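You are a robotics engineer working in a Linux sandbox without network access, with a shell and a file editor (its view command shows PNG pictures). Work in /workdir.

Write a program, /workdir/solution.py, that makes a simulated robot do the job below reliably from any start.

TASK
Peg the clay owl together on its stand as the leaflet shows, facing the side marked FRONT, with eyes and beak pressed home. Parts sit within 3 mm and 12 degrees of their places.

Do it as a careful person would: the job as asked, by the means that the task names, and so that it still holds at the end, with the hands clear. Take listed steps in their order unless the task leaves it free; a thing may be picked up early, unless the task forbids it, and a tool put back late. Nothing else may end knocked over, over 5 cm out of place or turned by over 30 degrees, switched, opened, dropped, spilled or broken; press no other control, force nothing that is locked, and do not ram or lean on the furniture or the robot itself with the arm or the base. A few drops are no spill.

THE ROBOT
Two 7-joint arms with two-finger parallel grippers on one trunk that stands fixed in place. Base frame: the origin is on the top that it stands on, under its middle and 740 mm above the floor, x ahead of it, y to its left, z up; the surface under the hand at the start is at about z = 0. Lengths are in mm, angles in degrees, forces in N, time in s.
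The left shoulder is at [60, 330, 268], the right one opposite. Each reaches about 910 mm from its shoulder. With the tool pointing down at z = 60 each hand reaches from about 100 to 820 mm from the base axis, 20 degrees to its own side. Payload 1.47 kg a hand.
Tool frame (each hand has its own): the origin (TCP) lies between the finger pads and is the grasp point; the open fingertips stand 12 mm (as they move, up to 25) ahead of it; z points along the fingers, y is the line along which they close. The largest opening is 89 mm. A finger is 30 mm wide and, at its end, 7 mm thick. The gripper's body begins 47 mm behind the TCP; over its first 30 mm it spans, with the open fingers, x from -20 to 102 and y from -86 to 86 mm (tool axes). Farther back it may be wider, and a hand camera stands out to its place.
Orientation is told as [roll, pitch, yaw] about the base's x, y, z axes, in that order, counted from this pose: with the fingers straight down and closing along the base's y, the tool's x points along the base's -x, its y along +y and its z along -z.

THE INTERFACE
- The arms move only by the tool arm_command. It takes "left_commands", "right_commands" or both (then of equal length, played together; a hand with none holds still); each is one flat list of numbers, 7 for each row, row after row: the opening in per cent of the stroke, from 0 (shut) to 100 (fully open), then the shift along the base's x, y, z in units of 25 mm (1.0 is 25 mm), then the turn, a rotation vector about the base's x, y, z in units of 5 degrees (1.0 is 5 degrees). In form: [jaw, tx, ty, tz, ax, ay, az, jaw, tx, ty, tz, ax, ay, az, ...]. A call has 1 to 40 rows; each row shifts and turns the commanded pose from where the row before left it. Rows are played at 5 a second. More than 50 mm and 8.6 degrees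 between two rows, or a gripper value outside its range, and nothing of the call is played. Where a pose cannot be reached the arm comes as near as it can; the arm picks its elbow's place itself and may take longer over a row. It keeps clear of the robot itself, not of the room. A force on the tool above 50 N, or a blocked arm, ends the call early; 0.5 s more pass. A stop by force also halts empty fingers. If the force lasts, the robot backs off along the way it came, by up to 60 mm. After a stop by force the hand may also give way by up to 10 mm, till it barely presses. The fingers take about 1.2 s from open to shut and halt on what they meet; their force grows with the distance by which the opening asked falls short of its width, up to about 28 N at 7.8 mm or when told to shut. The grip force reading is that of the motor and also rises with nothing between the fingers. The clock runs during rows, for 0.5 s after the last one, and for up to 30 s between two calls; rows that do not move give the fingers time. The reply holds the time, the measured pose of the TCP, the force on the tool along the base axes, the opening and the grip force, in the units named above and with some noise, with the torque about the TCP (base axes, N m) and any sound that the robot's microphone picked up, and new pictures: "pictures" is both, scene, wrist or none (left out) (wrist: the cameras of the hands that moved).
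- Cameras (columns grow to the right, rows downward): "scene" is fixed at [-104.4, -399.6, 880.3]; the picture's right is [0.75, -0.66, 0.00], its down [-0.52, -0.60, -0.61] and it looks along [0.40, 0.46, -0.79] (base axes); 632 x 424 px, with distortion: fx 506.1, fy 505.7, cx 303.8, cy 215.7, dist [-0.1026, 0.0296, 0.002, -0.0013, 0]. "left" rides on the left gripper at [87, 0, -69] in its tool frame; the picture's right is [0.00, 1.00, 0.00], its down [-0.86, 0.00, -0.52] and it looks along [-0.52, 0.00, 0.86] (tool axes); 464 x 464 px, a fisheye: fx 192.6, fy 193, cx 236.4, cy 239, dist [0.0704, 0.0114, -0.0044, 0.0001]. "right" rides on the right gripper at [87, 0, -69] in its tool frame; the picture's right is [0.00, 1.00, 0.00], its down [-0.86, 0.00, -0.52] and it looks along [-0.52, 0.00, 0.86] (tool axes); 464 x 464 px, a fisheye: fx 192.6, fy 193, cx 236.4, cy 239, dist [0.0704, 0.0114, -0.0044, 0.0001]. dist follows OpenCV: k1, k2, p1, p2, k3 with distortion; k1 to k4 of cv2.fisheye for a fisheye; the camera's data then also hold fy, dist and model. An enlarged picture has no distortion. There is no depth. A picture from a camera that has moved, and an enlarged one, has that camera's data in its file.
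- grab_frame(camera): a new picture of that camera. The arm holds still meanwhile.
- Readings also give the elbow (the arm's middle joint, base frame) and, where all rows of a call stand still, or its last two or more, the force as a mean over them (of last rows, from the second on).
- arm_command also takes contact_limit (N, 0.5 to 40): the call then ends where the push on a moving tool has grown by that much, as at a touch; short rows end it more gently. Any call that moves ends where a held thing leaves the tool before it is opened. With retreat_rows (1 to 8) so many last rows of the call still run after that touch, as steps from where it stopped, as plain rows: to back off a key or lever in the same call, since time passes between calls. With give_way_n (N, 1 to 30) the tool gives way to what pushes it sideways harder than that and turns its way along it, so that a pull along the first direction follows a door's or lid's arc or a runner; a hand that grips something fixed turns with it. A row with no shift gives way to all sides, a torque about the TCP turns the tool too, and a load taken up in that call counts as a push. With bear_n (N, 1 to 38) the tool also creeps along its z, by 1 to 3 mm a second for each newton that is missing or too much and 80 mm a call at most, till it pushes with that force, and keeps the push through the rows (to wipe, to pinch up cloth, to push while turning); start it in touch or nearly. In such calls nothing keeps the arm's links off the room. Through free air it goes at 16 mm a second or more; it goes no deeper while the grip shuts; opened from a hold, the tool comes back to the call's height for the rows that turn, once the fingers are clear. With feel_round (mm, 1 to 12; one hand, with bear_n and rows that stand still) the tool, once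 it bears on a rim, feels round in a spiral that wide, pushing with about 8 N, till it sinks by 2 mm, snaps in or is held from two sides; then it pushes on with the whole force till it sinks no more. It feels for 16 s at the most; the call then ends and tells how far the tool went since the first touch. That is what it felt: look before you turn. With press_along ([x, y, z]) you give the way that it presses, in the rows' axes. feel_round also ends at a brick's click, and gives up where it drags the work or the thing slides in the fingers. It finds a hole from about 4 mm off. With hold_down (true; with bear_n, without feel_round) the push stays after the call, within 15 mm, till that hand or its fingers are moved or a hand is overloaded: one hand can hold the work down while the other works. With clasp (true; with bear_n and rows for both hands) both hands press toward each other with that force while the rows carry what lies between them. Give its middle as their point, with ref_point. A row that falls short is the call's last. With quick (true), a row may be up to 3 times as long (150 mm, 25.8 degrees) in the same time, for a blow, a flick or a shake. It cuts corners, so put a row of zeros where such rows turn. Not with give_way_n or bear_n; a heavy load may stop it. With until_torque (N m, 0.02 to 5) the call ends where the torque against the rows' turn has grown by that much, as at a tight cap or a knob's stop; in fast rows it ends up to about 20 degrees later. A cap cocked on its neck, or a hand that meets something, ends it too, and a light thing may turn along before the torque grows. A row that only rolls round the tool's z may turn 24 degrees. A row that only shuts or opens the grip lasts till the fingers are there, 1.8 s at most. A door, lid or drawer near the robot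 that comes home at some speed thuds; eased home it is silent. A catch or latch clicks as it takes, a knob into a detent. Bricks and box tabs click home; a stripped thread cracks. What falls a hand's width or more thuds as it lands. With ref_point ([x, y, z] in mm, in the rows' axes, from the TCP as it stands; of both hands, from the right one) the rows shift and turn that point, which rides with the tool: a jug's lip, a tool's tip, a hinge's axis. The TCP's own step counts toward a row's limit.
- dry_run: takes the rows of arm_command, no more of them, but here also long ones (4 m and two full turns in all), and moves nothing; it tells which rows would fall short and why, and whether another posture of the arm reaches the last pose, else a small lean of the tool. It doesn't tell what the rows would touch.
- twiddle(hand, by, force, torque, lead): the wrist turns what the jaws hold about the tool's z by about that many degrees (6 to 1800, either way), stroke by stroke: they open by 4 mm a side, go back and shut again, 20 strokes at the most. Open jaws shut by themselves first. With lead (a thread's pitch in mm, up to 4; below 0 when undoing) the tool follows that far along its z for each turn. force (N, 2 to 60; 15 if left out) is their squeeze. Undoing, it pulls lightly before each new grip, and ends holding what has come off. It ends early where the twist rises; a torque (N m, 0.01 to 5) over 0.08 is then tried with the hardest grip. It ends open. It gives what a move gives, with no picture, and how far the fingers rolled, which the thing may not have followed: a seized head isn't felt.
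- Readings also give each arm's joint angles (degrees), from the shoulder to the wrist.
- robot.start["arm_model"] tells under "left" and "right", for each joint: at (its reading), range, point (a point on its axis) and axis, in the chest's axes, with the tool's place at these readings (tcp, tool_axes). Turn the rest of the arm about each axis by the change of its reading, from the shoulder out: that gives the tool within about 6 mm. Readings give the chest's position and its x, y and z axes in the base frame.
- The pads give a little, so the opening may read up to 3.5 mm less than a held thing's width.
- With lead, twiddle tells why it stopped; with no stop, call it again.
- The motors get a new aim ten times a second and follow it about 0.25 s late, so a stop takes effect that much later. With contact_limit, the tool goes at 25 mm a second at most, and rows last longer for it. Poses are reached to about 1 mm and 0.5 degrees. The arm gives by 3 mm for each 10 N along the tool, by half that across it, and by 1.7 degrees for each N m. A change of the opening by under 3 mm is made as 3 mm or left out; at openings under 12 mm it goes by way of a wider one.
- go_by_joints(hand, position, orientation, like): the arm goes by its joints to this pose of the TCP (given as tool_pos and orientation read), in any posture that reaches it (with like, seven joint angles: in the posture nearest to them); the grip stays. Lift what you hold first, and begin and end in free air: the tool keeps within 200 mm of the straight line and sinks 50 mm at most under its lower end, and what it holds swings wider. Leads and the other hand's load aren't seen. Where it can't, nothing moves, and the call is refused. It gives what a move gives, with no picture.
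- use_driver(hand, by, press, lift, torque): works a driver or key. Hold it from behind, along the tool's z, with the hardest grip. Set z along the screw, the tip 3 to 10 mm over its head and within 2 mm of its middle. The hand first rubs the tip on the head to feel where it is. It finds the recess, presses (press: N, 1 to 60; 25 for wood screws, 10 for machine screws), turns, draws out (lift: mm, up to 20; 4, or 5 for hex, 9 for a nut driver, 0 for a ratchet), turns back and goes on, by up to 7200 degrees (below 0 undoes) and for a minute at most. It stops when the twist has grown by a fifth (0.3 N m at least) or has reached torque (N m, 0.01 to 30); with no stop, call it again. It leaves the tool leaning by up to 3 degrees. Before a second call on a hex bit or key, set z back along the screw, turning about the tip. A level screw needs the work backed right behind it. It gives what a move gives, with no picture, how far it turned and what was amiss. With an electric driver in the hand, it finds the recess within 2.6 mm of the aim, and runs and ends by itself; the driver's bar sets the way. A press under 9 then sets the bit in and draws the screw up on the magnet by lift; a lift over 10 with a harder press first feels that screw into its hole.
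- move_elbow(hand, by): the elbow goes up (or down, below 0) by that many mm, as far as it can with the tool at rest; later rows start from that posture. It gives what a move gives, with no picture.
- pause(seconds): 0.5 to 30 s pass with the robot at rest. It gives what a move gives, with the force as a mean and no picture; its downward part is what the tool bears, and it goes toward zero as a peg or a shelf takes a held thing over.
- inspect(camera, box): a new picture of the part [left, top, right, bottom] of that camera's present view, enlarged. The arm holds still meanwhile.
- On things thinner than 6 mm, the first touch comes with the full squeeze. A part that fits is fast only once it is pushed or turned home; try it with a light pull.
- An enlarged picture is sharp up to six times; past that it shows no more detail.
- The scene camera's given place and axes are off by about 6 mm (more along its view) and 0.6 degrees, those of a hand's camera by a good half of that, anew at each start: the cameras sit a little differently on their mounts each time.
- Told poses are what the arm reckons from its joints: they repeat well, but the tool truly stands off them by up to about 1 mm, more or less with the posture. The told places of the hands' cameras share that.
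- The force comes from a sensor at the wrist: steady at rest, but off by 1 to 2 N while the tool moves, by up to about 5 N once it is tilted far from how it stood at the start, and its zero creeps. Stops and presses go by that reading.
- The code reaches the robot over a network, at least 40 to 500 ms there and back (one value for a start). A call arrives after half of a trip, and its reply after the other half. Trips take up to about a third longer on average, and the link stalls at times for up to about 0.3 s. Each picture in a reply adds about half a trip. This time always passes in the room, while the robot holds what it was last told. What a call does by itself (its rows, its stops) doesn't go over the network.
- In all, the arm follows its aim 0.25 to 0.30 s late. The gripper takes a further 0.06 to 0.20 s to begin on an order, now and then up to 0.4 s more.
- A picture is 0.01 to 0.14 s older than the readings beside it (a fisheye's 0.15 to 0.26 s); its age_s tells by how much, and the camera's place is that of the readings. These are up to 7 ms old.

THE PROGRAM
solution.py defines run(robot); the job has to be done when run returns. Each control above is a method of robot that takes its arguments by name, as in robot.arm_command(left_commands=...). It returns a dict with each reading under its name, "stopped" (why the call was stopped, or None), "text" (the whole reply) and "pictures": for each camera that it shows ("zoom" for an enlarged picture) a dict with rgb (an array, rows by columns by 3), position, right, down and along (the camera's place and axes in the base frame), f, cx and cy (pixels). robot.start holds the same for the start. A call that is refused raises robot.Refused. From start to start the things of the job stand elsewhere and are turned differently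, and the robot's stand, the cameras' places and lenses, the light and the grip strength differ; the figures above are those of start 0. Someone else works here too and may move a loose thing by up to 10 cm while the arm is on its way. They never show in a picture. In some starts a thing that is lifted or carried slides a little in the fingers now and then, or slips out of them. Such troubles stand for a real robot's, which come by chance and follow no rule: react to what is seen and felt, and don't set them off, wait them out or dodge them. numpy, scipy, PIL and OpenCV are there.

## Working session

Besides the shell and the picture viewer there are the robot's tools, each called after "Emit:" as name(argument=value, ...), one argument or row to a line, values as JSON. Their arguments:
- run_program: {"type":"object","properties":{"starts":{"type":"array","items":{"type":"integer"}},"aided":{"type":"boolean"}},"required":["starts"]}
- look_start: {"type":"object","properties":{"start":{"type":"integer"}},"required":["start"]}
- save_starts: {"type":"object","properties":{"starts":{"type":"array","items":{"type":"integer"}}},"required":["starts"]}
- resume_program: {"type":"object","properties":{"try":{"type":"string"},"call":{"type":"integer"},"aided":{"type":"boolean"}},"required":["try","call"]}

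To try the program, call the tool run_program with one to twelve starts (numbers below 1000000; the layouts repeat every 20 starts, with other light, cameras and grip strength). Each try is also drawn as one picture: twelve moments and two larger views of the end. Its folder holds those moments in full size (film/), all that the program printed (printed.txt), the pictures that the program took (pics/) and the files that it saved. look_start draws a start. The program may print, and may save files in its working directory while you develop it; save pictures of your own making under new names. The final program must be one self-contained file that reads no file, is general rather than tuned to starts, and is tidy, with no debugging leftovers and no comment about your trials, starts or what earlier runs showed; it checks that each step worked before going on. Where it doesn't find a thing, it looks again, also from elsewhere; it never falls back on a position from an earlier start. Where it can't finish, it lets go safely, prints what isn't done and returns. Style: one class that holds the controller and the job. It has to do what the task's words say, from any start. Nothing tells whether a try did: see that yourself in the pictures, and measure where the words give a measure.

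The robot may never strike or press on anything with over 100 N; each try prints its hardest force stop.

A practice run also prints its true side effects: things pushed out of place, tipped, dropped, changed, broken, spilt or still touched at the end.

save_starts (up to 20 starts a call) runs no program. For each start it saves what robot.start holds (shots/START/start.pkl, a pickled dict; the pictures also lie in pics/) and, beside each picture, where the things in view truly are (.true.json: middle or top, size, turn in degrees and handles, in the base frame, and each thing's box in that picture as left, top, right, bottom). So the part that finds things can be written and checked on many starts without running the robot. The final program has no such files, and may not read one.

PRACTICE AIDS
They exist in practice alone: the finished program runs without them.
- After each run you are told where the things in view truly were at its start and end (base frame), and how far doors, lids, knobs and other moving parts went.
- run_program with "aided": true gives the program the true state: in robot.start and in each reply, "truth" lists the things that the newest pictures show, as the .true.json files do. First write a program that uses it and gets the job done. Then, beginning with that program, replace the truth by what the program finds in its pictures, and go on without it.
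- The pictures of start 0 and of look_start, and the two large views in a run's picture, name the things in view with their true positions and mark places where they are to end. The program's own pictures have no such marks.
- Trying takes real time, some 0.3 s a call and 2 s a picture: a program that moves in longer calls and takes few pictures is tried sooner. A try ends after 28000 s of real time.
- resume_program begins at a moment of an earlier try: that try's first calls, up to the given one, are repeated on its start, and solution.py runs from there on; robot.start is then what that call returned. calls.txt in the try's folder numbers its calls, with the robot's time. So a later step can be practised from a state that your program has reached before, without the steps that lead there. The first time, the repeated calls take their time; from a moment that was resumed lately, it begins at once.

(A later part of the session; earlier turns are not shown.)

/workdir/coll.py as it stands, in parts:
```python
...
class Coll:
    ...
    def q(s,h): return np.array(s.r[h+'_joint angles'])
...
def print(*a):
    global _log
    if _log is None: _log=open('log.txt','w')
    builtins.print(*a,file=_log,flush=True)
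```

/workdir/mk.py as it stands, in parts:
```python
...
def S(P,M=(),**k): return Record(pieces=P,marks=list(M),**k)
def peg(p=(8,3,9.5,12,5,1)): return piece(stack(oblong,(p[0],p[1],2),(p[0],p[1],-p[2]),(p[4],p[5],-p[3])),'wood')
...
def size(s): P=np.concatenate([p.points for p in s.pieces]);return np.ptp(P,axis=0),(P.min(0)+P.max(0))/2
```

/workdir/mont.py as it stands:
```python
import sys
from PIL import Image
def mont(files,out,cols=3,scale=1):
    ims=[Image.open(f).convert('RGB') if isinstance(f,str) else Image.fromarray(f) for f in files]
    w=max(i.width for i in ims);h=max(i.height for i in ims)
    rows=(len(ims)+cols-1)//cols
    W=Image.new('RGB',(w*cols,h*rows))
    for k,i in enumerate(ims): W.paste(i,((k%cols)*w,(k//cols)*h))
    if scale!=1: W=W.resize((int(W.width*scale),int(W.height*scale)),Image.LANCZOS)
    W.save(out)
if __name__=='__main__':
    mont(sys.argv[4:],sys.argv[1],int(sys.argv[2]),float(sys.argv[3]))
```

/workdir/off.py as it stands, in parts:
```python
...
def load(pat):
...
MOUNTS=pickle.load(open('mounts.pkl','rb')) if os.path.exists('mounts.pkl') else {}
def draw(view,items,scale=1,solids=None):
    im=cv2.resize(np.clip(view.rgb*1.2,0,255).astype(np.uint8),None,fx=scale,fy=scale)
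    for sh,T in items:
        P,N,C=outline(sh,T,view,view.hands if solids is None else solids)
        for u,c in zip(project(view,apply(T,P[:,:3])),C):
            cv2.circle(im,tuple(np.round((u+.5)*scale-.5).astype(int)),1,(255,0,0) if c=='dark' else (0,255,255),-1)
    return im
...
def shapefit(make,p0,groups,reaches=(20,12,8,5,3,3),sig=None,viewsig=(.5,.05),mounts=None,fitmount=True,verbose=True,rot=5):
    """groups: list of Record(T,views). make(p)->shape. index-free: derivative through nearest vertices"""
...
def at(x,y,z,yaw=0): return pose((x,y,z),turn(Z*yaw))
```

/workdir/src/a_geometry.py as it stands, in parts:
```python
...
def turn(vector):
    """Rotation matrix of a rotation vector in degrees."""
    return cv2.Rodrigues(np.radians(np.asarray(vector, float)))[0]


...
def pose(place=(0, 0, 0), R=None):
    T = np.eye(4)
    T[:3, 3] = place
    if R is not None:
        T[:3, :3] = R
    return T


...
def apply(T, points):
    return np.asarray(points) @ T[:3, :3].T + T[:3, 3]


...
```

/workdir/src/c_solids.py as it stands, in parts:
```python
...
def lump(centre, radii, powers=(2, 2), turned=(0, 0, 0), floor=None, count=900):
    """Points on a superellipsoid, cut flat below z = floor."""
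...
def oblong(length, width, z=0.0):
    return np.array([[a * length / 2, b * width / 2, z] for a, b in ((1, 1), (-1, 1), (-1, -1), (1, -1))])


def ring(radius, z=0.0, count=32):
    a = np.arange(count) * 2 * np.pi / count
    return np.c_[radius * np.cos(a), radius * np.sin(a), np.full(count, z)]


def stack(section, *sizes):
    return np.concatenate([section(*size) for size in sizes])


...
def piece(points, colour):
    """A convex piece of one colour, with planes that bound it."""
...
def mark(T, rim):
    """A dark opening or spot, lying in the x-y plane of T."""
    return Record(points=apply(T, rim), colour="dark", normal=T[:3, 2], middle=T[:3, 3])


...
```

View /workdir/v/m.png

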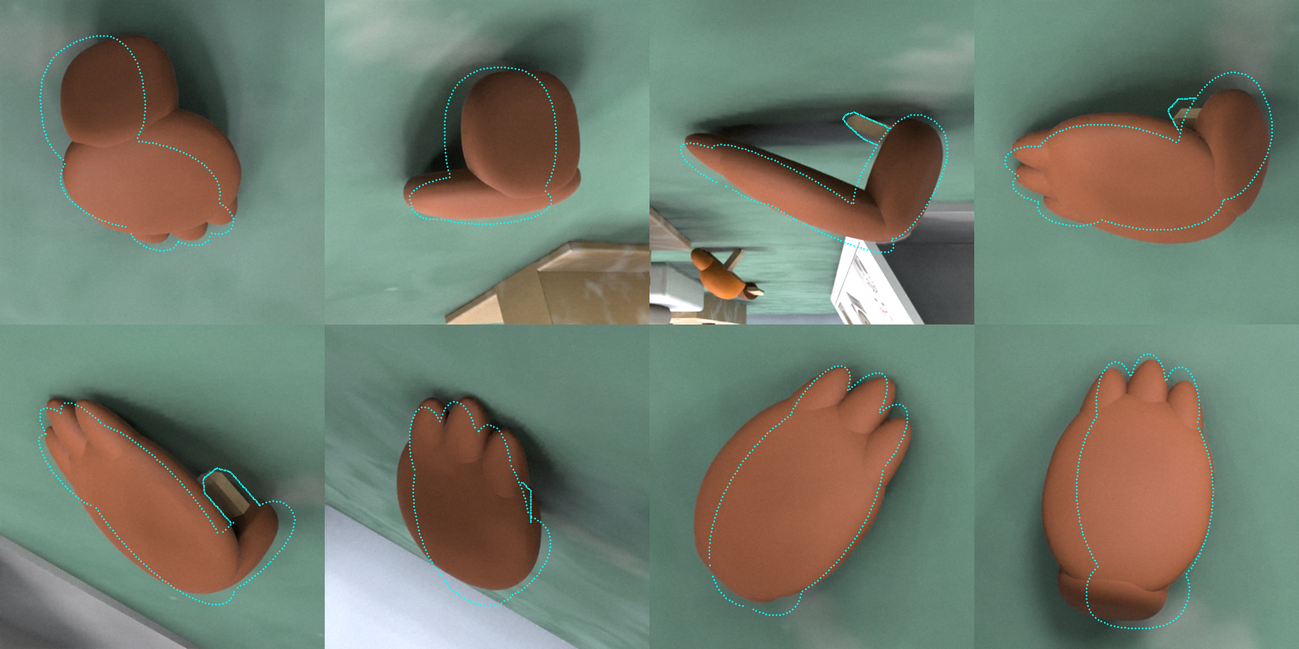

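```bash
cd /workdir && cat > t5.py <<'E'
from mk import *
V=load('runs/004_start0/wing_*')
def wing(p): return S([piece(lump((0,p[0],p[1]),p[2:5],(p[23],p[5]),turned=(p[6]*5,0,0)),'brown'),piece(lump((0,p[7],p[8]),p[9:12],p[12:14],floor=0),'brown'),piece(lump((0,p[14],p[15]),p[16:19],turned=(p[6]*5,0,0),count=300),'brown')]+[piece(lump((s*p[19],p[20],p[21]),p[16:19],turned=(p[6]*5,s*p[22]*5,0),count=300),'brown') for s in(1,-1)]+[peg([8,3,9.85,12,5,1])])
p0=[-18,-17,17.5,4.5,24,2,0, -7,5,10.5,13,5.5,2.5,2.5, -20,-36,4,3,9,8,-20,-33,0,2]
R=turn(Z*(20+90))@turn(X*65);print(R)
R=turn(Z*(20-90))@turn(-X*65);print(R)
T=pose((533,389,6),R)
G=[Record(T=T,views=V)]
m=dict(MOUNTS)
p,_=shapefit(wing,p0,G,mounts=m,sig=[.1]*24,fitmount=False,viewsig=(.3,.03),reaches=(30,20,20,14))
p,_=shapefit(wing,p,G,mounts=m,sig=[1.5]*24,fitmount=False,viewsig=(.3,.03),reaches=(20,14,10,8,5,5,3,3,3))
print(size(wing(p)),apply(G[0].T,size(wing(p))[1]), min(apply(G[0].T,q.points)[:,2].min() for q in wing(p).pieces))
mont([draw(v,[(wing(p),G[0].T)]) for v in V[:8]],'v/m.png',4,.8)
E
python3 t5.py
```

```text
[[-0.34 -0.4   0.85]
 [ 0.94 -0.14  0.31]
 [ 0.    0.91  0.42]]
[[ 0.34  0.4   0.85]
 [-0.94  0.14  0.31]
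 [ 0.   -0.91  0.42]]
n 1701 med 0.83 p90 2.26 p [-17.76, -14.75, 17.58, 5.6, 23.4, 2.15, -0.53, -7.8, 3.29, 11.57, 12.89, 5.93, 2.59, 2.64, -18.88, -36.66, 4.67, 3.26, 9.61, 8.38, -18.62, -32.79, 0.56, 2.48]
  T [533.27 389.28   5.57] tilt 62.6 x [ 0.34 -0.94  0.  ]
  off std [0.47 0.41 0.57 0.02 0.04 0.03]
n 1649 med 0.27 p90 0.83 p [-16.6, -14.89, 17.51, 6.76, 22.61, 2.19, -0.05, -7.64, 3.01, 11.49, 12.46, 6.06, 2.6, 2.76, -16.65, -33.78, 5.09, 3.92, 13.12, 8.41, -16.67, -29.84, 0.48, 2.22]
  T [532.85 389.22   6.04] tilt 65.3 x [ 0.34 -0.94 -0.  ]
  off std [0.18 0.19 0.1  0.   0.01 0.01]
(array([34.98, 28.17, 55.93]), array([ -0.  ,  -9.27, -18.89])) [513.09 382.01   6.56] 0.548117263731509
```

View /workdir/v/m.png

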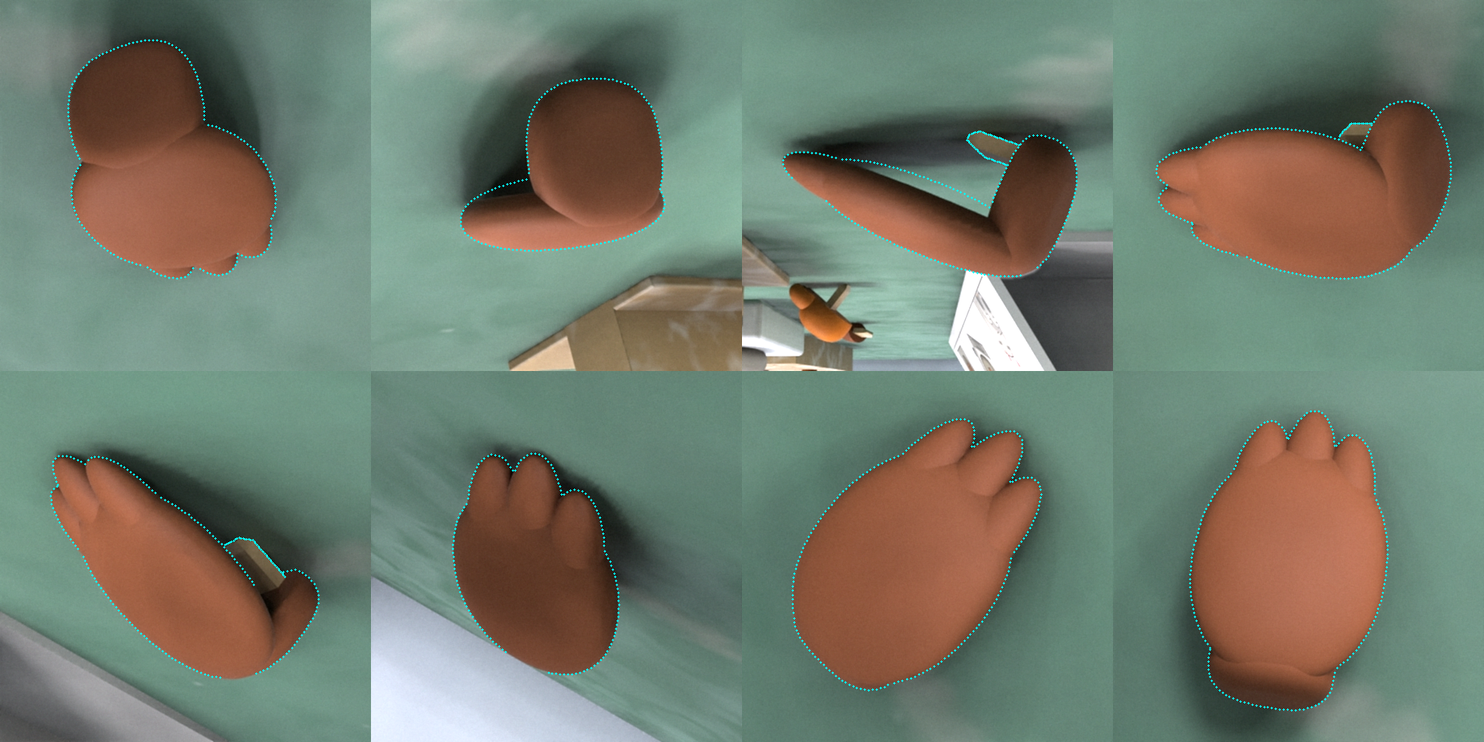

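```bash
cd /workdir && cat > t5.py <<'E'
from mk import *
V=load('runs/004_start0/wing_*')
def wing(p): return S([piece(cut(lump((0,p[0],p[1]),p[2:5],(p[23],p[5])),Y,p[6]),'brown'),piece(lump((0,p[7],p[8]),p[9:12],p[12:14],floor=p[24]),'brown'),piece(cut(lump((0,p[14],p[15]),p[16:19],count=300),Y,p[6]),'brown')]+[piece(cut(lump((s*p[19],p[20],p[21]),p[16:19],turned=(0,s*p[22]*5,0),count=300),Y,p[6]),'brown') for s in(1,-1)]+[peg([8,3,9.85,12,5,1])])
p0=[-16.6, -14.89, 17.51, 6.76, 22.61, 2.19, -13.5, -7.64, 3.01, 11.49, 12.46, 6.06, 2.6, 2.76, -16.65, -33.78, 5.09, 3.92, 13.12, 8.41, -16.67, -29.84, 0.48, 2.22,0]
R=turn(Z*(20-90))@turn(-X*65.3);print(R)
T=pose((532.85,389.22,6),R)
G=[Record(T=T,views=V)]
m=dict(MOUNTS)
p,_=shapefit(wing,p0,G,mounts=m,sig=[1.5]*25,fitmount=False,viewsig=(.3,.03),reaches=(14,10,8,5,5,3,3,3))
p,_=shapefit(wing,p,G,mounts=m,sig=[1.5]*25,fitmount=False,viewsig=(.3,.03),reaches=(5,3,3,3))
print(size(wing(p)),apply(G[0].T,size(wing(p))[1]), [apply(G[0].T,q.points)[:,2].min() for q in wing(p).pieces])
mont([draw(v,[(wing(p),G[0].T)],2) for v in V[2:5:2]],'v/m.png',2,.7)
E
python3 t5.py; python3 mont.py v/m2.png 5 0.65 runs/005_start1/body_*.png runs/004_start0/head_*.png; ls runs/005_start1/body_*.png runs/004_start0/head_*.png | xargs -n1 basename | xargs
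```

```text
[[ 0.34  0.39  0.85]
 [-0.94  0.14  0.31]
 [ 0.   -0.91  0.42]]
n 1696 med 0.23 p90 0.81 p [-16.56, -14.92, 17.51, 6.79, 22.62, 2.19, -13.12, -7.62, 3.03, 11.49, 12.4, 6.05, 2.6, 2.8, -16.54, -32.43, 5.31, 4.07, 14.51, 8.3, -16.57, -28.49, 0.29, 2.22, 0.08]
  T [532.83 389.2    5.99] tilt 65.5 x [ 0.34 -0.94 -0.  ]
  off std [0.18 0.19 0.1  0.   0.01 0.01]
n 1693 med 0.22 p90 0.81 p [-16.56, -14.92, 17.51, 6.79, 22.63, 2.19, -13.12, -7.62, 3.04, 11.49, 12.4, 6.05, 2.59, 2.8, -16.54, -31.64, 5.44, 4.16, 15.32, 8.23, -16.58, -27.69, 0.2, 2.22, 0.08]
  T [532.82 389.2    5.99] tilt 65.5 x [ 0.34 -0.94 -0.  ]
  off std [0.18 0.19 0.1  0.   0.01 0.01]
(array([34.99, 28.12, 55.99]), array([ -0.  ,  -9.28, -18.91])) [513.04 381.98   6.6 ] [np.float64(3.4076586014500165), np.float64(2.2212423207192), np.float64(0.5345211287430471), np.float64(2.18006349339745), np.float64(2.236250617130809), np.float64(0.5260534780677544)]
head_000_55.png head_045_25.png head_090_14.png head_090_50.png head_180_14.png head_180_55.png head_180_88.png head_225_25.png head_270_14.png head_270_50.png head_315_25.png body_000_55.png body_045_25.png body_090_14.png body_090_50.png body_135_25.png body_180_14.png body_180_55.png body_180_88.png body_225_25.png body_270_14.png body_270_50.png body_315_25.png
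```

View /workdir/v/m.png

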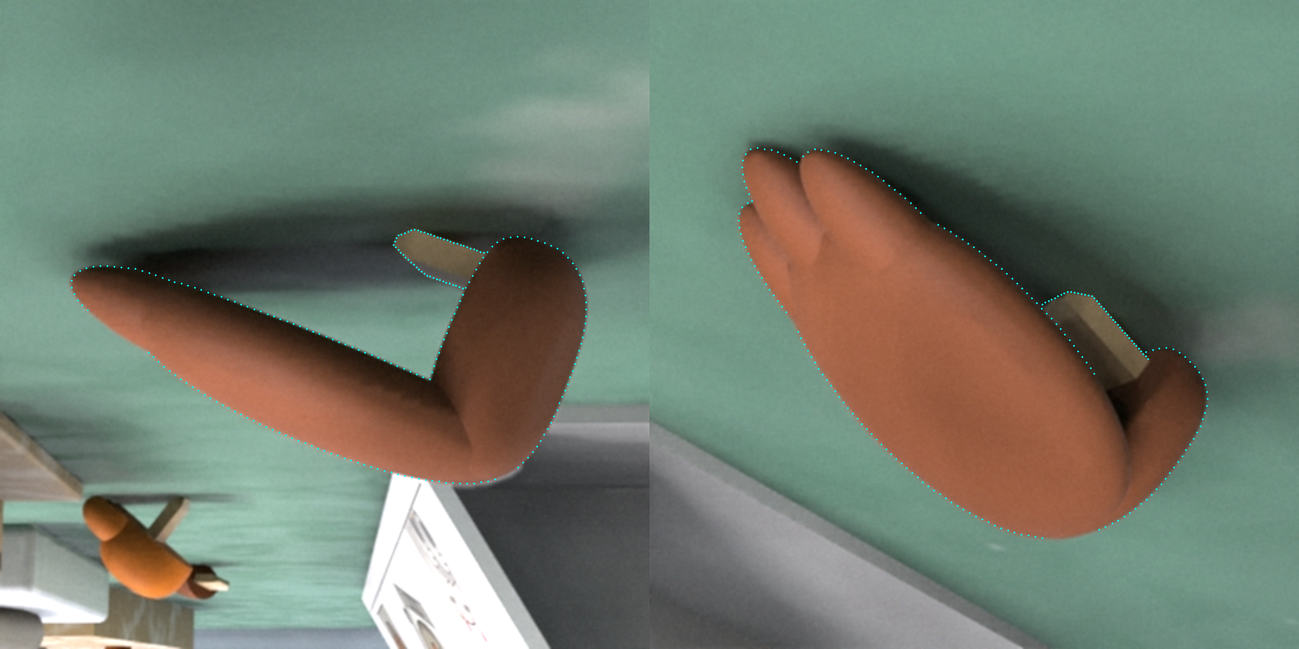

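View /workdir/v/m2.png

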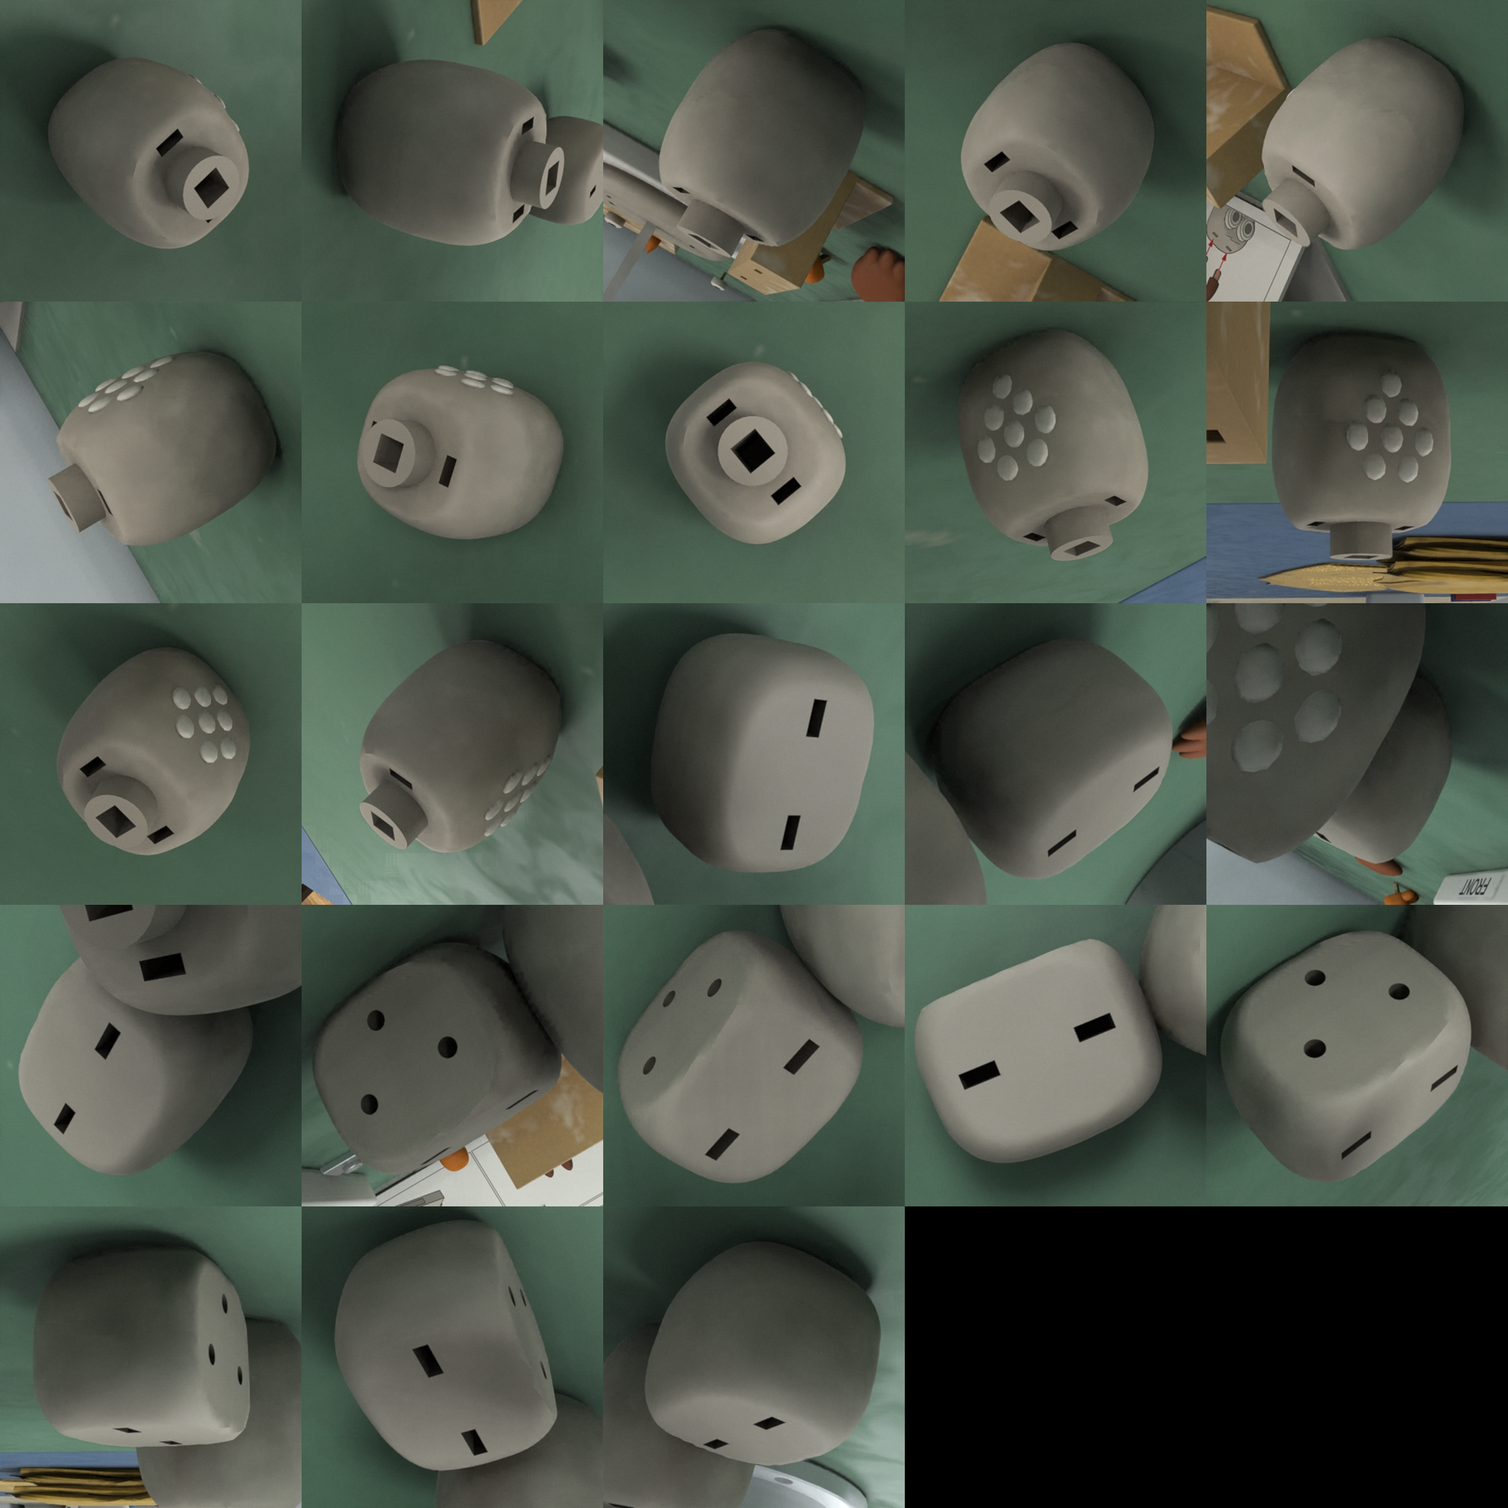

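```bash
cd /workdir && python3 - <<'E'
import pickle
for f in ('runs/005_start1/body_180_88.pkl','runs/005_start1/head_180_88.pkl','runs/004_start0/head_180_88.pkl','runs/004_start0/head_000_55.pkl','runs/005_start1/low_180_88.pkl','runs/005_start1/eye_180_88.pkl'):
    z=pickle.load(open(f,'rb'))
    print(f)
    for t in z['truth']: print('  ',t)
E
python3 mont.py v/m2.png 6 0.55 runs/005_start1/head_*.png runs/005_start1/eye_*.png runs/004_start0/beak_*_[12][45].png runs/004_start0/eye_*_[12][45].png;  ls runs/005_start1/head_*.png runs/005_start1/eye_*.png runs/004_start0/beak_*_[12][45].png runs/004_start0/eye_*_[12][45].png| xargs -n1 basename | xargs
```

```text
runs/005_start1/body_180_88.pkl
   {'name': 'owl body', 'centre': [398.0, 326.0, 33.0], 'size': [54.0, 50.0, 66.0], 'yaw': -21.0, 'tilt': 0, 'foot_top_z': [0.0, 66.0]}
   {'name': 'owl head', 'centre': [288.0, 205.0, 20.0], 'size': [56.0, 40.0, 43.0], 'yaw': -102.0, 'tilt': 90, 'foot_top_z': [0.0, 40.0]}
   {'name': 'ear tuft', 'centre': [437.0, 120.0, 6.0], 'size': [16.0, 12.0, 33.0], 'yaw': 174.0, 'tilt': 95, 'foot_top_z': [-4.0, 16.0]}
   {'name': 'owl foot', 'centre': [470.0, 54.0, 8.0], 'size': [20.0, 29.0, 25.0], 'yaw': -116.0, 'tilt': 39, 'foot_top_z': [-10.0, 27.0]}
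   {'name': 'owl wing', 'centre': [498.0, 135.0, 6.0], 'size': [28.0, 35.0, 56.0], 'yaw': 109.0, 'tilt': 65, 'foot_top_z': [-18.0, 30.0]}
   {'name': 'ear tuft', 'centre': [150.0, 13.0, 6.0], 'size': [16.0, 12.0, 33.0], 'yaw': -8.0, 'tilt': 95, 'foot_top_z': [-2.0, 14.0]}
   {'name': 'owl foot', 'centre': [244.0, -2.0, 8.0], 'size': [20.0, 29.0, 25.0], 'yaw': 114.0, 'tilt': 39, 'foot_top_z': [-10.0, 27.0]}
   {'name': 'owl wing', 'centre': [102.0, 33.0, 6.0], 'size': [28.0, 35.0, 56.0], 'yaw': -80.0, 'tilt': 65, 'foot_top_z': [-18.0, 30.0]}
   {'name': 'owl tail', 'centre': [215.0, -181.0, 6.0], 'size': [33.0, 12.0, 44.0], 'yaw': -37.0, 'tilt': 92, 'foot_top_z': [-1.0, 13.0]}
   {'name': 'owl eye', 'centre': [308.0, -246.0, 21.0], 'size': [21.0, 21.0, 22.0], 'yaw': -88.0, 'tilt': 0, 'foot_top_z': [10.0, 33.0]}
   {'name': 'owl eye', 'centre': [447.0, -431.0, 11.0], 'size': [21.0, 21.0, 22.0], 'yaw': -73.0, 'tilt': 0, 'foot_top_z': [0.0, 23.0]}
   {'name': 'owl beak', 'centre': [355.0, -244.0, 26.0], 'size': [14.0, 14.0, 31.0], 'yaw': -88.0, 'tilt': 0, 'foot_top_z': [10.0, 41.0]}
   {'name': 'tall peg block', 'centre': [423.0, 200.0, 27.0], 'size': [100.0, 75.0, 54.0], 'yaw': -90.0, 'tilt': 0, 'foot_top_z': [0.0, 54.0]}
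   {'name': 'low peg block', 'centre': [329.0, -220.0, 11.0], 'size': [200.0, 95.0, 22.0], 'yaw': -88.0, 'tilt': 0, 'foot_top_z': [0.0, 22.0]}
   {'name': 'owl leaflet', 'centre': [629.0, 0.0, 133.0], 'size': [420.0, 193.0, 265.0], 'yaw': -90.0, 'tilt': 0, 'foot_top_z': [0.0, 265.0]}
runs/005_start1/head_180_88.pkl
   {'name': 'owl body', 'centre': [398.0, 326.0, 33.0], 'size': [54.0, 50.0, 66.0], 'yaw': -21.0, 'tilt': 0, 'foot_top_z': [0.0, 66.0]}
   {'name': 'owl head', 'centre': [288.0, 205.0, 20.0], 'size': [56.0, 40.0, 43.0], 'yaw': -102.0, 'tilt': 90, 'foot_top_z': [0.0, 40.0]}
   {'name': 'ear tuft', 'centre': [437.0, 120.0, 6.0], 'size': [16.0, 12.0, 33.0], 'yaw': 174.0, 'tilt': 95, 'foot_top_z': [-4.0, 16.0]}
   {'name': 'owl foot', 'centre': [470.0, 54.0, 8.0], 'size': [20.0, 29.0, 25.0], 'yaw': -116.0, 'tilt': 39, 'foot_top_z': [-10.0, 27.0]}
   {'name': 'owl wing', 'centre': [498.0, 135.0, 6.0], 'size': [28.0, 35.0, 56.0], 'yaw': 109.0, 'tilt': 65, 'foot_top_z': [-18.0, 30.0]}
   {'name': 'ear tuft', 'centre': [150.0, 13.0, 6.0], 'size': [16.0, 12.0, 33.0], 'yaw': -8.0, 'tilt': 95, 'foot_top_z': [-2.0, 14.0]}
   {'name': 'owl foot', 'centre': [244.0, -2.0, 8.0], 'size': [20.0, 29.0, 25.0], 'yaw': 114.0, 'tilt': 39, 'foot_top_z': [-10.0, 27.0]}
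   {'name': 'owl wing', 'centre': [102.0, 33.0, 6.0], 'size': [28.0, 35.0, 56.0], 'yaw': -80.0, 'tilt': 65, 'foot_top_z': [-18.0, 30.0]}
   {'name': 'owl tail', 'centre': [215.0, -181.0, 6.0], 'size': [33.0, 12.0, 44.0], 'yaw': -37.0, 'tilt': 92, 'foot_top_z': [-1.0, 13.0]}
   {'name': 'owl eye', 'centre': [308.0, -246.0, 21.0], 'size': [21.0, 21.0, 22.0], 'yaw': -88.0, 'tilt': 0, 'foot_top_z': [10.0, 33.0]}
   {'name': 'owl eye', 'centre': [447.0, -431.0, 11.0], 'size': [21.0, 21.0, 22.0], 'yaw': -73.0, 'tilt': 0, 'foot_top_z': [0.0, 23.0]}
   {'name': 'owl beak', 'centre': [355.0, -244.0, 26.0], 'size': [14.0, 14.0, 31.0], 'yaw': -88.0, 'tilt': 0, 'foot_top_z': [10.0, 41.0]}
   {'name': 'tall peg block', 'centre': [423.0, 200.0, 27.0], 'size': [100.0, 75.0, 54.0], 'yaw': -90.0, 'tilt': 0, 'foot_top_z': [0.0, 54.0]}
   {'name': 'low peg block', 'centre': [329.0, -220.0, 11.0], 'size': [200.0, 95.0, 22.0], 'yaw': -88.0, 'tilt': 0, 'foot_top_z': [0.0, 22.0]}
   {'name': 'owl leaflet', 'centre': [629.0, 0.0, 133.0], 'size': [420.0, 193.0, 265.0], 'yaw': -90.0, 'tilt': 0, 'foot_top_z': [0.0, 265.0]}
runs/004_start0/head_180_88.pkl
   {'name': 'owl body', 'centre': [179.0, 254.0, 33.0], 'size': [54.0, 50.0, 66.0], 'yaw': 160.0, 'tilt': 0, 'foot_top_z': [0.0, 66.0]}
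   {'name': 'owl head', 'centre': [204.0, 204.0, 20.0], 'size': [56.0, 40.0, 43.0], 'yaw': -68.0, 'tilt': 90, 'foot_top_z': [0.0, 40.0]}
   {'name': 'ear tuft', 'centre': [467.0, -16.0, 6.0], 'size': [16.0, 12.0, 33.0], 'yaw': -44.0, 'tilt': 95, 'foot_top_z': [-4.0, 16.0]}
   {'name': 'owl foot', 'centre': [471.0, 174.0, 8.0], 'size': [20.0, 29.0, 25.0], 'yaw': -81.0, 'tilt': 39, 'foot_top_z': [-10.0, 27.0]}
   {'name': 'owl wing', 'centre': [513.0, 382.0, 6.0], 'size': [28.0, 35.0, 56.0], 'yaw': -160.0, 'tilt': 65, 'foot_top_z': [-18.0, 30.0]}
   {'name': 'ear tuft', 'centre': [180.0, -306.0, 6.0], 'size': [16.0, 12.0, 33.0], 'yaw': 5.0, 'tilt': 95, 'foot_top_z': [-2.0, 14.0]}
   {'name': 'owl foot', 'centre': [297.0, -208.0, 8.0], 'size': [20.0, 29.0, 25.0], 'yaw': 119.0, 'tilt': 39, 'foot_top_z': [-10.0, 27.0]}
   {'name': 'owl wing', 'centre': [160.0, 75.0, 6.0], 'size': [28.0, 35.0, 56.0], 'yaw': 119.0, 'tilt': 65, 'foot_top_z': [-18.0, 30.0]}
   {'name': 'owl tail', 'centre': [249.0, -97.0, 6.0], 'size': [33.0, 12.0, 44.0], 'yaw': 86.0, 'tilt': 92, 'foot_top_z': [-1.0, 13.0]}
   {'name': 'owl eye', 'centre': [365.0, -234.0, 21.0], 'size': [21.0, 21.0, 22.0], 'yaw': -83.0, 'tilt': 0, 'foot_top_z': [10.0, 33.0]}
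   {'name': 'owl eye', 'centre': [371.0, -283.0, 21.0], 'size': [21.0, 21.0, 22.0], 'yaw': -83.0, 'tilt': 0, 'foot_top_z': [10.0, 33.0]}
   {'name': 'owl beak', 'centre': [411.0, -228.0, 26.0], 'size': [14.0, 14.0, 31.0], 'yaw': -83.0, 'tilt': 0, 'foot_top_z': [10.0, 41.0]}
   {'name': 'tall peg block', 'centre': [423.0, 250.0, 27.0], 'size': [100.0, 75.0, 54.0], 'yaw': -90.0, 'tilt': 0, 'foot_top_z': [0.0, 54.0]}
   {'name': 'low peg block', 'centre': [384.0, -206.0, 11.0], 'size': [200.0, 95.0, 22.0], 'yaw': -83.0, 'tilt': 0, 'foot_top_z': [0.0, 22.0]}
   {'name': 'owl leaflet', 'centre': [625.0, 82.0, 133.0], 'size': [420.0, 193.0, 265.0], 'yaw': -90.0, 'tilt': 0, 'foot_top_z': [0.0, 265.0]}
runs/004_start0/head_000_55.pkl
   {'name': 'owl body', 'centre': [242.0, 259.0, 33.0], 'size': [54.0, 50.0, 66.0], 'yaw': 54.0, 'tilt': 0, 'foot_top_z': [0.0, 65.0]}
   {'name': 'owl head', 'centre': [203.0, 206.0, 20.0], 'size': [56.0, 40.0, 43.0], 'yaw': -68.0, 'tilt': 90, 'foot_top_z': [0.0, 40.0]}
   {'name': 'ear tuft', 'centre': [467.0, -16.0, 6.0], 'size': [16.0, 12.0, 33.0], 'yaw': -44.0, 'tilt': 95, 'foot_top_z': [-4.0, 16.0]}
   {'name': 'owl foot', 'centre': [471.0, 174.0, 8.0], 'size': [20.0, 29.0, 25.0], 'yaw': -81.0, 'tilt': 39, 'foot_top_z': [-10.0, 27.0]}
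   {'name': 'owl wing', 'centre': [513.0, 382.0, 6.0], 'size': [28.0, 35.0, 56.0], 'yaw': -160.0, 'tilt': 65, 'foot_top_z': [-18.0, 30.0]}
   {'name': 'ear tuft', 'centre': [180.0, -306.0, 6.0], 'size': [16.0, 12.0, 33.0], 'yaw': 5.0, 'tilt': 95, 'foot_top_z': [-2.0, 14.0]}
   {'name': 'owl foot', 'centre': [297.0, -208.0, 8.0], 'size': [20.0, 29.0, 25.0], 'yaw': 119.0, 'tilt': 39, 'foot_top_z': [-10.0, 27.0]}
   {'name': 'owl wing', 'centre': [160.0, 75.0, 6.0], 'size': [28.0, 35.0, 56.0], 'yaw': 119.0, 'tilt': 65, 'foot_top_z': [-18.0, 30.0]}
   {'name': 'owl tail', 'centre': [249.0, -97.0, 6.0], 'size': [33.0, 12.0, 44.0], 'yaw': 86.0, 'tilt': 92, 'foot_top_z': [-1.0, 13.0]}
   {'name': 'owl eye', 'centre': [365.0, -234.0, 21.0], 'size': [21.0, 21.0, 22.0], 'yaw': -83.0, 'tilt': 0, 'foot_top_z': [10.0, 33.0]}
   {'name': 'owl eye', 'centre': [371.0, -283.0, 21.0], 'size': [21.0, 21.0, 22.0], 'yaw': -83.0, 'tilt': 0, 'foot_top_z': [10.0, 33.0]}
   {'name': 'owl beak', 'centre': [411.0, -228.0, 26.0], 'size': [14.0, 14.0, 31.0], 'yaw': -83.0, 'tilt': 0, 'foot_top_z': [10.0, 41.0]}
   {'name': 'tall peg block', 'centre': [423.0, 250.0, 27.0], 'size': [100.0, 75.0, 54.0], 'yaw': -90.0, 'tilt': 0, 'foot_top_z': [0.0, 54.0]}
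   {'name': 'low peg block', 'centre': [384.0, -206.0, 11.0], 'size': [200.0, 95.0, 22.0], 'yaw': -83.0, 'tilt': 0, 'foot_top_z': [0.0, 22.0]}
   {'name': 'owl leaflet', 'centre': [625.0, 82.0, 133.0], 'size': [420.0, 193.0, 265.0], 'yaw': -90.0, 'tilt': 0, 'foot_top_z': [0.0, 265.0]}
runs/005_start1/low_180_88.pkl
   {'name': 'owl body', 'centre': [398.0, 326.0, 33.0], 'size': [54.0, 50.0, 66.0], 'yaw': -21.0, 'tilt': 0, 'foot_top_z': [0.0, 66.0]}
   {'name': 'owl head', 'centre': [288.0, 205.0, 20.0], 'size': [56.0, 40.0, 43.0], 'yaw': -102.0, 'tilt': 90, 'foot_top_z': [0.0, 40.0]}
   {'name': 'ear tuft', 'centre': [437.0, 120.0, 6.0], 'size': [16.0, 12.0, 33.0], 'yaw': 174.0, 'tilt': 95, 'foot_top_z': [-4.0, 16.0]}
   {'name': 'owl foot', 'centre': [470.0, 54.0, 8.0], 'size': [20.0, 29.0, 25.0], 'yaw': -116.0, 'tilt': 39, 'foot_top_z': [-10.0, 27.0]}
   {'name': 'owl wing', 'centre': [498.0, 135.0, 6.0], 'size': [28.0, 35.0, 56.0], 'yaw': 109.0, 'tilt': 65, 'foot_top_z': [-18.0, 30.0]}
   {'name': 'ear tuft', 'centre': [150.0, 13.0, 6.0], 'size': [16.0, 12.0, 33.0], 'yaw': -8.0, 'tilt': 95, 'foot_top_z': [-2.0, 14.0]}
   {'name': 'owl foot', 'centre': [244.0, -2.0, 8.0], 'size': [20.0, 29.0, 25.0], 'yaw': 114.0, 'tilt': 39, 'foot_top_z': [-10.0, 27.0]}
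   {'name': 'owl wing', 'centre': [102.0, 33.0, 6.0], 'size': [28.0, 35.0, 56.0], 'yaw': -80.0, 'tilt': 65, 'foot_top_z': [-18.0, 30.0]}
   {'name': 'owl tail', 'centre': [215.0, -181.0, 6.0], 'size': [33.0, 12.0, 44.0], 'yaw': -37.0, 'tilt': 92, 'foot_top_z': [-1.0, 13.0]}
   {'name': 'owl eye', 'centre': [308.0, -246.0, 21.0], 'size': [21.0, 21.0, 22.0], 'yaw': -88.0, 'tilt': 0, 'foot_top_z': [10.0, 33.0]}
   {'name': 'owl eye', 'centre': [447.0, -431.0, 11.0], 'size': [21.0, 21.0, 22.0], 'yaw': -73.0, 'tilt': 0, 'foot_top_z': [0.0, 23.0]}
   {'name': 'owl beak', 'centre': [355.0, -244.0, 26.0], 'size': [14.0, 14.0, 31.0], 'yaw': -88.0, 'tilt': 0, 'foot_top_z': [10.0, 41.0]}
   {'name': 'low peg block', 'centre': [329.0, -220.0, 11.0], 'size': [200.0, 95.0, 22.0], 'yaw': -88.0, 'tilt': 0, 'foot_top_z': [0.0, 22.0]}
   {'name': 'tall peg block', 'centre': [423.0, 200.0, 27.0], 'size': [100.0, 75.0, 54.0], 'yaw': -90.0, 'tilt': 0, 'foot_top_z': [0.0, 54.0]}
   {'name': 'owl leaflet', 'centre': [629.0, 0.0, 133.0], 'size': [420.0, 193.0, 265.0], 'yaw': -90.0, 'tilt': 0, 'foot_top_z': [0.0, 265.0]}
runs/005_start1/eye_180_88.pkl
   {'name': 'owl body', 'centre': [398.0, 326.0, 33.0], 'size': [54.0, 50.0, 66.0], 'yaw': -21.0, 'tilt': 0, 'foot_top_z': [0.0, 66.0]}
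   {'name': 'owl head', 'centre': [288.0, 205.0, 20.0], 'size': [56.0, 40.0, 43.0], 'yaw': -102.0, 'tilt': 90, 'foot_top_z': [0.0, 40.0]}
   {'name': 'ear tuft', 'centre': [437.0, 120.0, 6.0], 'size': [16.0, 12.0, 33.0], 'yaw': 174.0, 'tilt': 95, 'foot_top_z': [-4.0, 16.0]}
   {'name': 'owl foot', 'centre': [470.0, 54.0, 8.0], 'size': [20.0, 29.0, 25.0], 'yaw': -116.0, 'tilt': 39, 'foot_top_z': [-10.0, 27.0]}
   {'name': 'owl wing', 'centre': [498.0, 135.0, 6.0], 'size': [28.0, 35.0, 56.0], 'yaw': 109.0, 'tilt': 65, 'foot_top_z': [-18.0, 30.0]}
   {'name': 'ear tuft', 'centre': [150.0, 13.0, 6.0], 'size': [16.0, 12.0, 33.0], 'yaw': -8.0, 'tilt': 95, 'foot_top_z': [-2.0, 14.0]}
   {'name': 'owl foot', 'centre': [244.0, -2.0, 8.0], 'size': [20.0, 29.0, 25.0], 'yaw': 114.0, 'tilt': 39, 'foot_top_z': [-10.0, 27.0]}
   {'name': 'owl wing', 'centre': [102.0, 33.0, 6.0], 'size': [28.0, 35.0, 56.0], 'yaw': -80.0, 'tilt': 65, 'foot_top_z': [-18.0, 30.0]}
   {'name': 'owl tail', 'centre': [215.0, -181.0, 6.0], 'size': [33.0, 12.0, 44.0], 'yaw': -37.0, 'tilt': 92, 'foot_top_z': [-1.0, 13.0]}
   {'name': 'owl eye', 'centre': [308.0, -246.0, 21.0], 'size': [21.0, 21.0, 22.0], 'yaw': -88.0, 'tilt': 0, 'foot_top_z': [10.0, 33.0]}
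   {'name': 'owl eye', 'centre': [447.0, -431.0, 11.0], 'size': [21.0, 21.0, 22.0], 'yaw': -73.0, 'tilt': 0, 'foot_top_z': [0.0, 23.0]}
   {'name': 'owl beak', 'centre': [355.0, -244.0, 26.0], 'size': [14.0, 14.0, 31.0], 'yaw': -88.0, 'tilt': 0, 'foot_top_z': [10.0, 41.0]}
   {'name': 'low peg block', 'centre': [329.0, -220.0, 11.0], 'size': [200.0, 95.0, 22.0], 'yaw': -88.0, 'tilt': 0, 'foot_top_z': [0.0, 22.0]}
   {'name': 'tall peg block', 'centre': [423.0, 200.0, 27.0], 'size': [100.0, 75.0, 54.0], 'yaw': -90.0, 'tilt': 0, 'foot_top_z': [0.0, 54.0]}
   {'name': 'owl leaflet', 'centre': [629.0, 0.0, 133.0], 'size': [420.0, 193.0, 265.0], 'yaw': -90.0, 'tilt': 0, 'foot_top_z': [0.0, 265.0]}
beak_000_14.png beak_045_25.png beak_090_14.png beak_135_25.png beak_180_14.png beak_225_25.png beak_270_14.png beak_315_25.png eye_000_14.png eye_045_25.png eye_090_14.png eye_135_25.png eye_180_14.png eye_225_25.png eye_315_25.png eye_045_14.png eye_090_14.png eye_090_50.png eye_135_25.png eye_180_14.png eye_180_88.png head_000_60.png head_090_14.png head_090_50.png head_180_55.png head_180_88.png head_225_25.png head_270_50.png
```

View /workdir/v/m2.png

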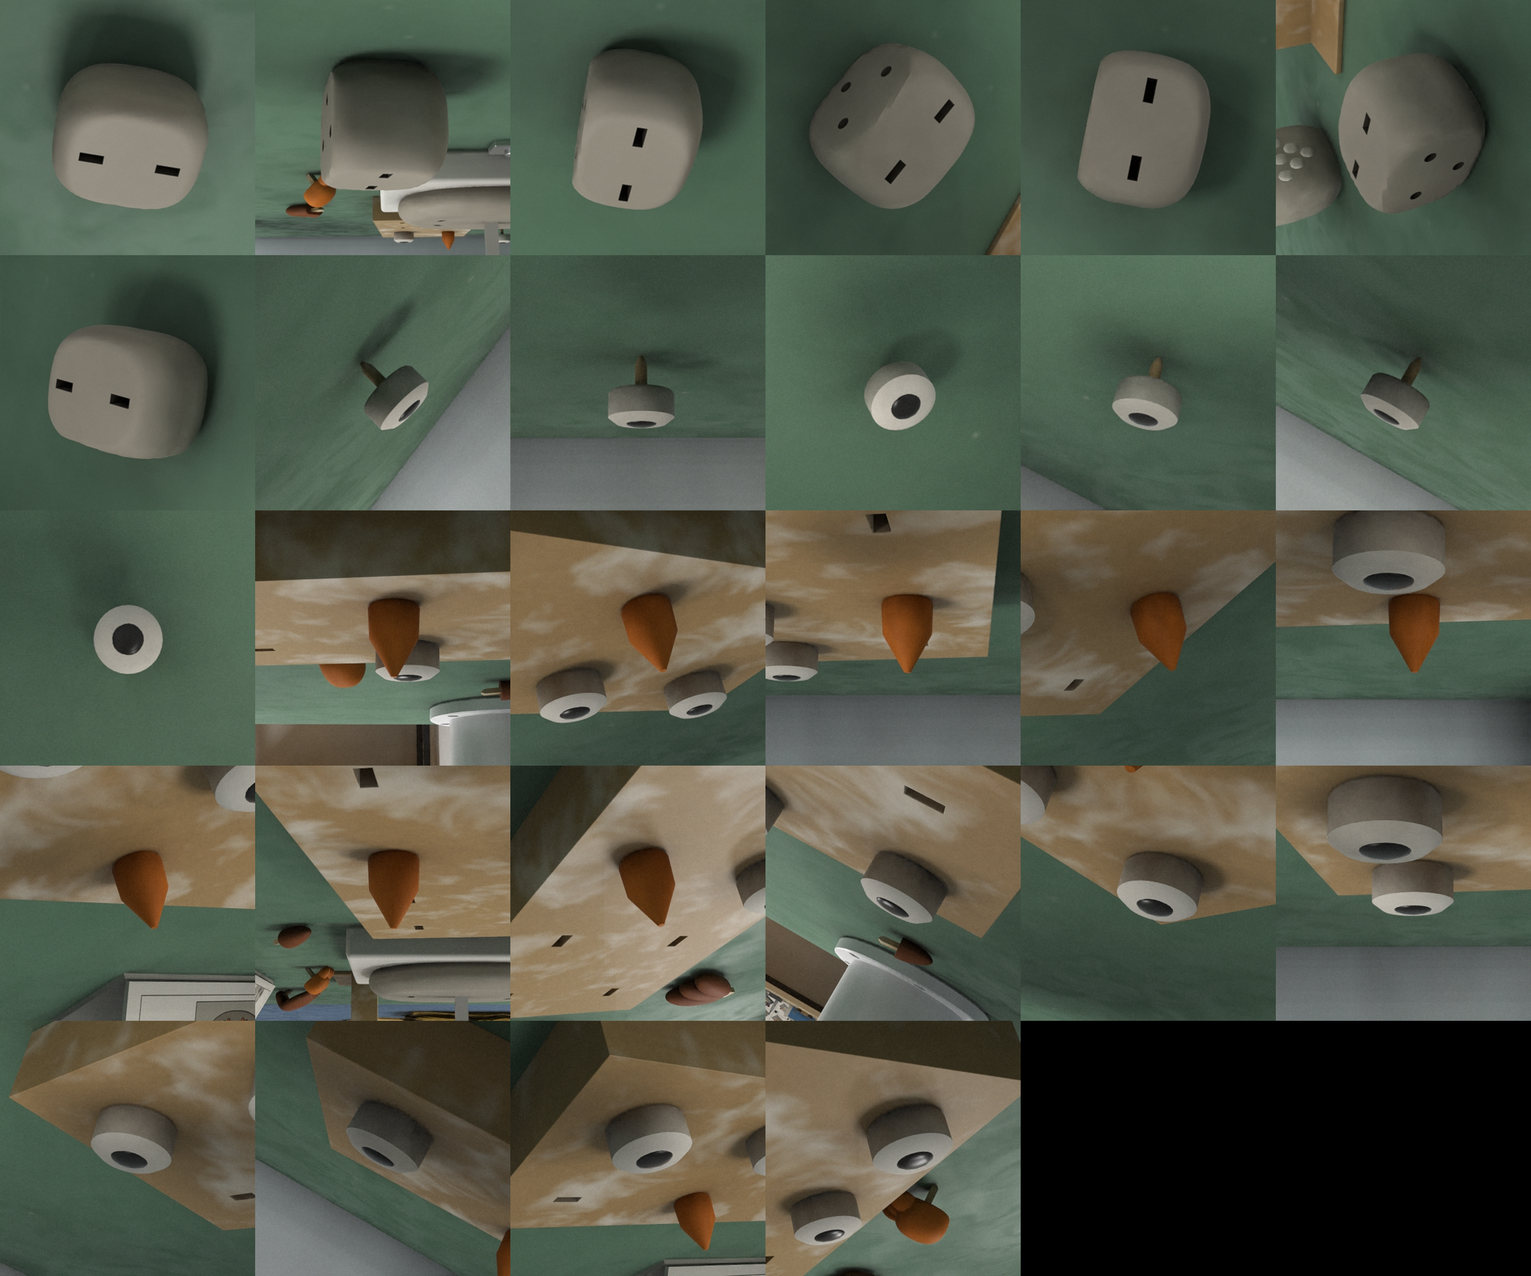

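```bash
cd /workdir && cat > t6.py <<'E'
from mk import *
m=dict(MOUNTS)
def body(p): 
    L=cut(lump((p[15],0,p[0]),p[1:4],p[4:6],floor=0,count=1500),Z,p[6])
    return S([piece(L,'grey'),piece(stack(ring,(p[7],50),(p[7],p[8])),'grey')],[mark(at(0,0,p[8]),oblong(p[9],p[9]))]+[mark(at(p[14],s*p[10],p[11]),oblong(p[12],p[13])) for s in(1,-1)])
p0=[28,25,27,36,2.5,2.8,56,9.5,66,9,16,56,8.33,3.33,0,0]
G=[Record(T=at(398,326,0,69),views=load('runs/005_start1/body_*'))]
p,_=shapefit(body,p0,G,mounts=m,sig=[1.5]*16,fitmount=False,viewsig=(.3,.03),reaches=(20,14,10,8,5,5,3,3,3))
print(size(body(p)))
ims=[draw(v,[(body(p),G[0].T)]) for v in G[0].views[1::3]]
def head(p):
    L=cut(cut(lump((p[0],0,p[1]),p[2:5],p[5:7],floor=0,count=1500),Z,p[7]),-X,p[8])
    f=lambda y,z,r: mark(pose((-p[15],y,z),turn(-Y*90)),ring(r))
    return S([piece(L,'grey')],[mark(at(0,s*p[9],p[10],90),oblong(p[16],p[17])) for s in(1,-1)]+[f(p[11],p[12],p[13]),f(-p[11],p[12],p[13]),f(0,p[14],p[13])])
p0=[0,20,25,28,24,3,3,40,19,14,40,12,24,2.4,13,19,8.33,3.33]
G=[Record(T=at(286,205.5,0,-12),views=load('runs/005_start1/head_*'))]
ims+=[draw(v,[(head(np.array(p0,float)),G[0].T)]) for v in G[0].views[2:6]]
mont(ims,'v/m.png',4,.75)
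E
python3 t6.py
```

```text
n 2754 med 0.1 p90 0.61 p [27.58, 25.09, 27.08, 33.91, 2.69, 2.72, 55.38, 9.54, 65.14, 8.65, 14.51, 55.61, 8.43, 3.44, -0.02, -0.1]
  T [397.81 326.12   1.02] tilt 0.1 x [0.36 0.93 0.  ]
  off std [0.37 0.29 0.22 0.01 0.01 0.01]
(array([50.17, 54.15, 65.14]), array([-0.1 , -0.  , 32.57]))
```

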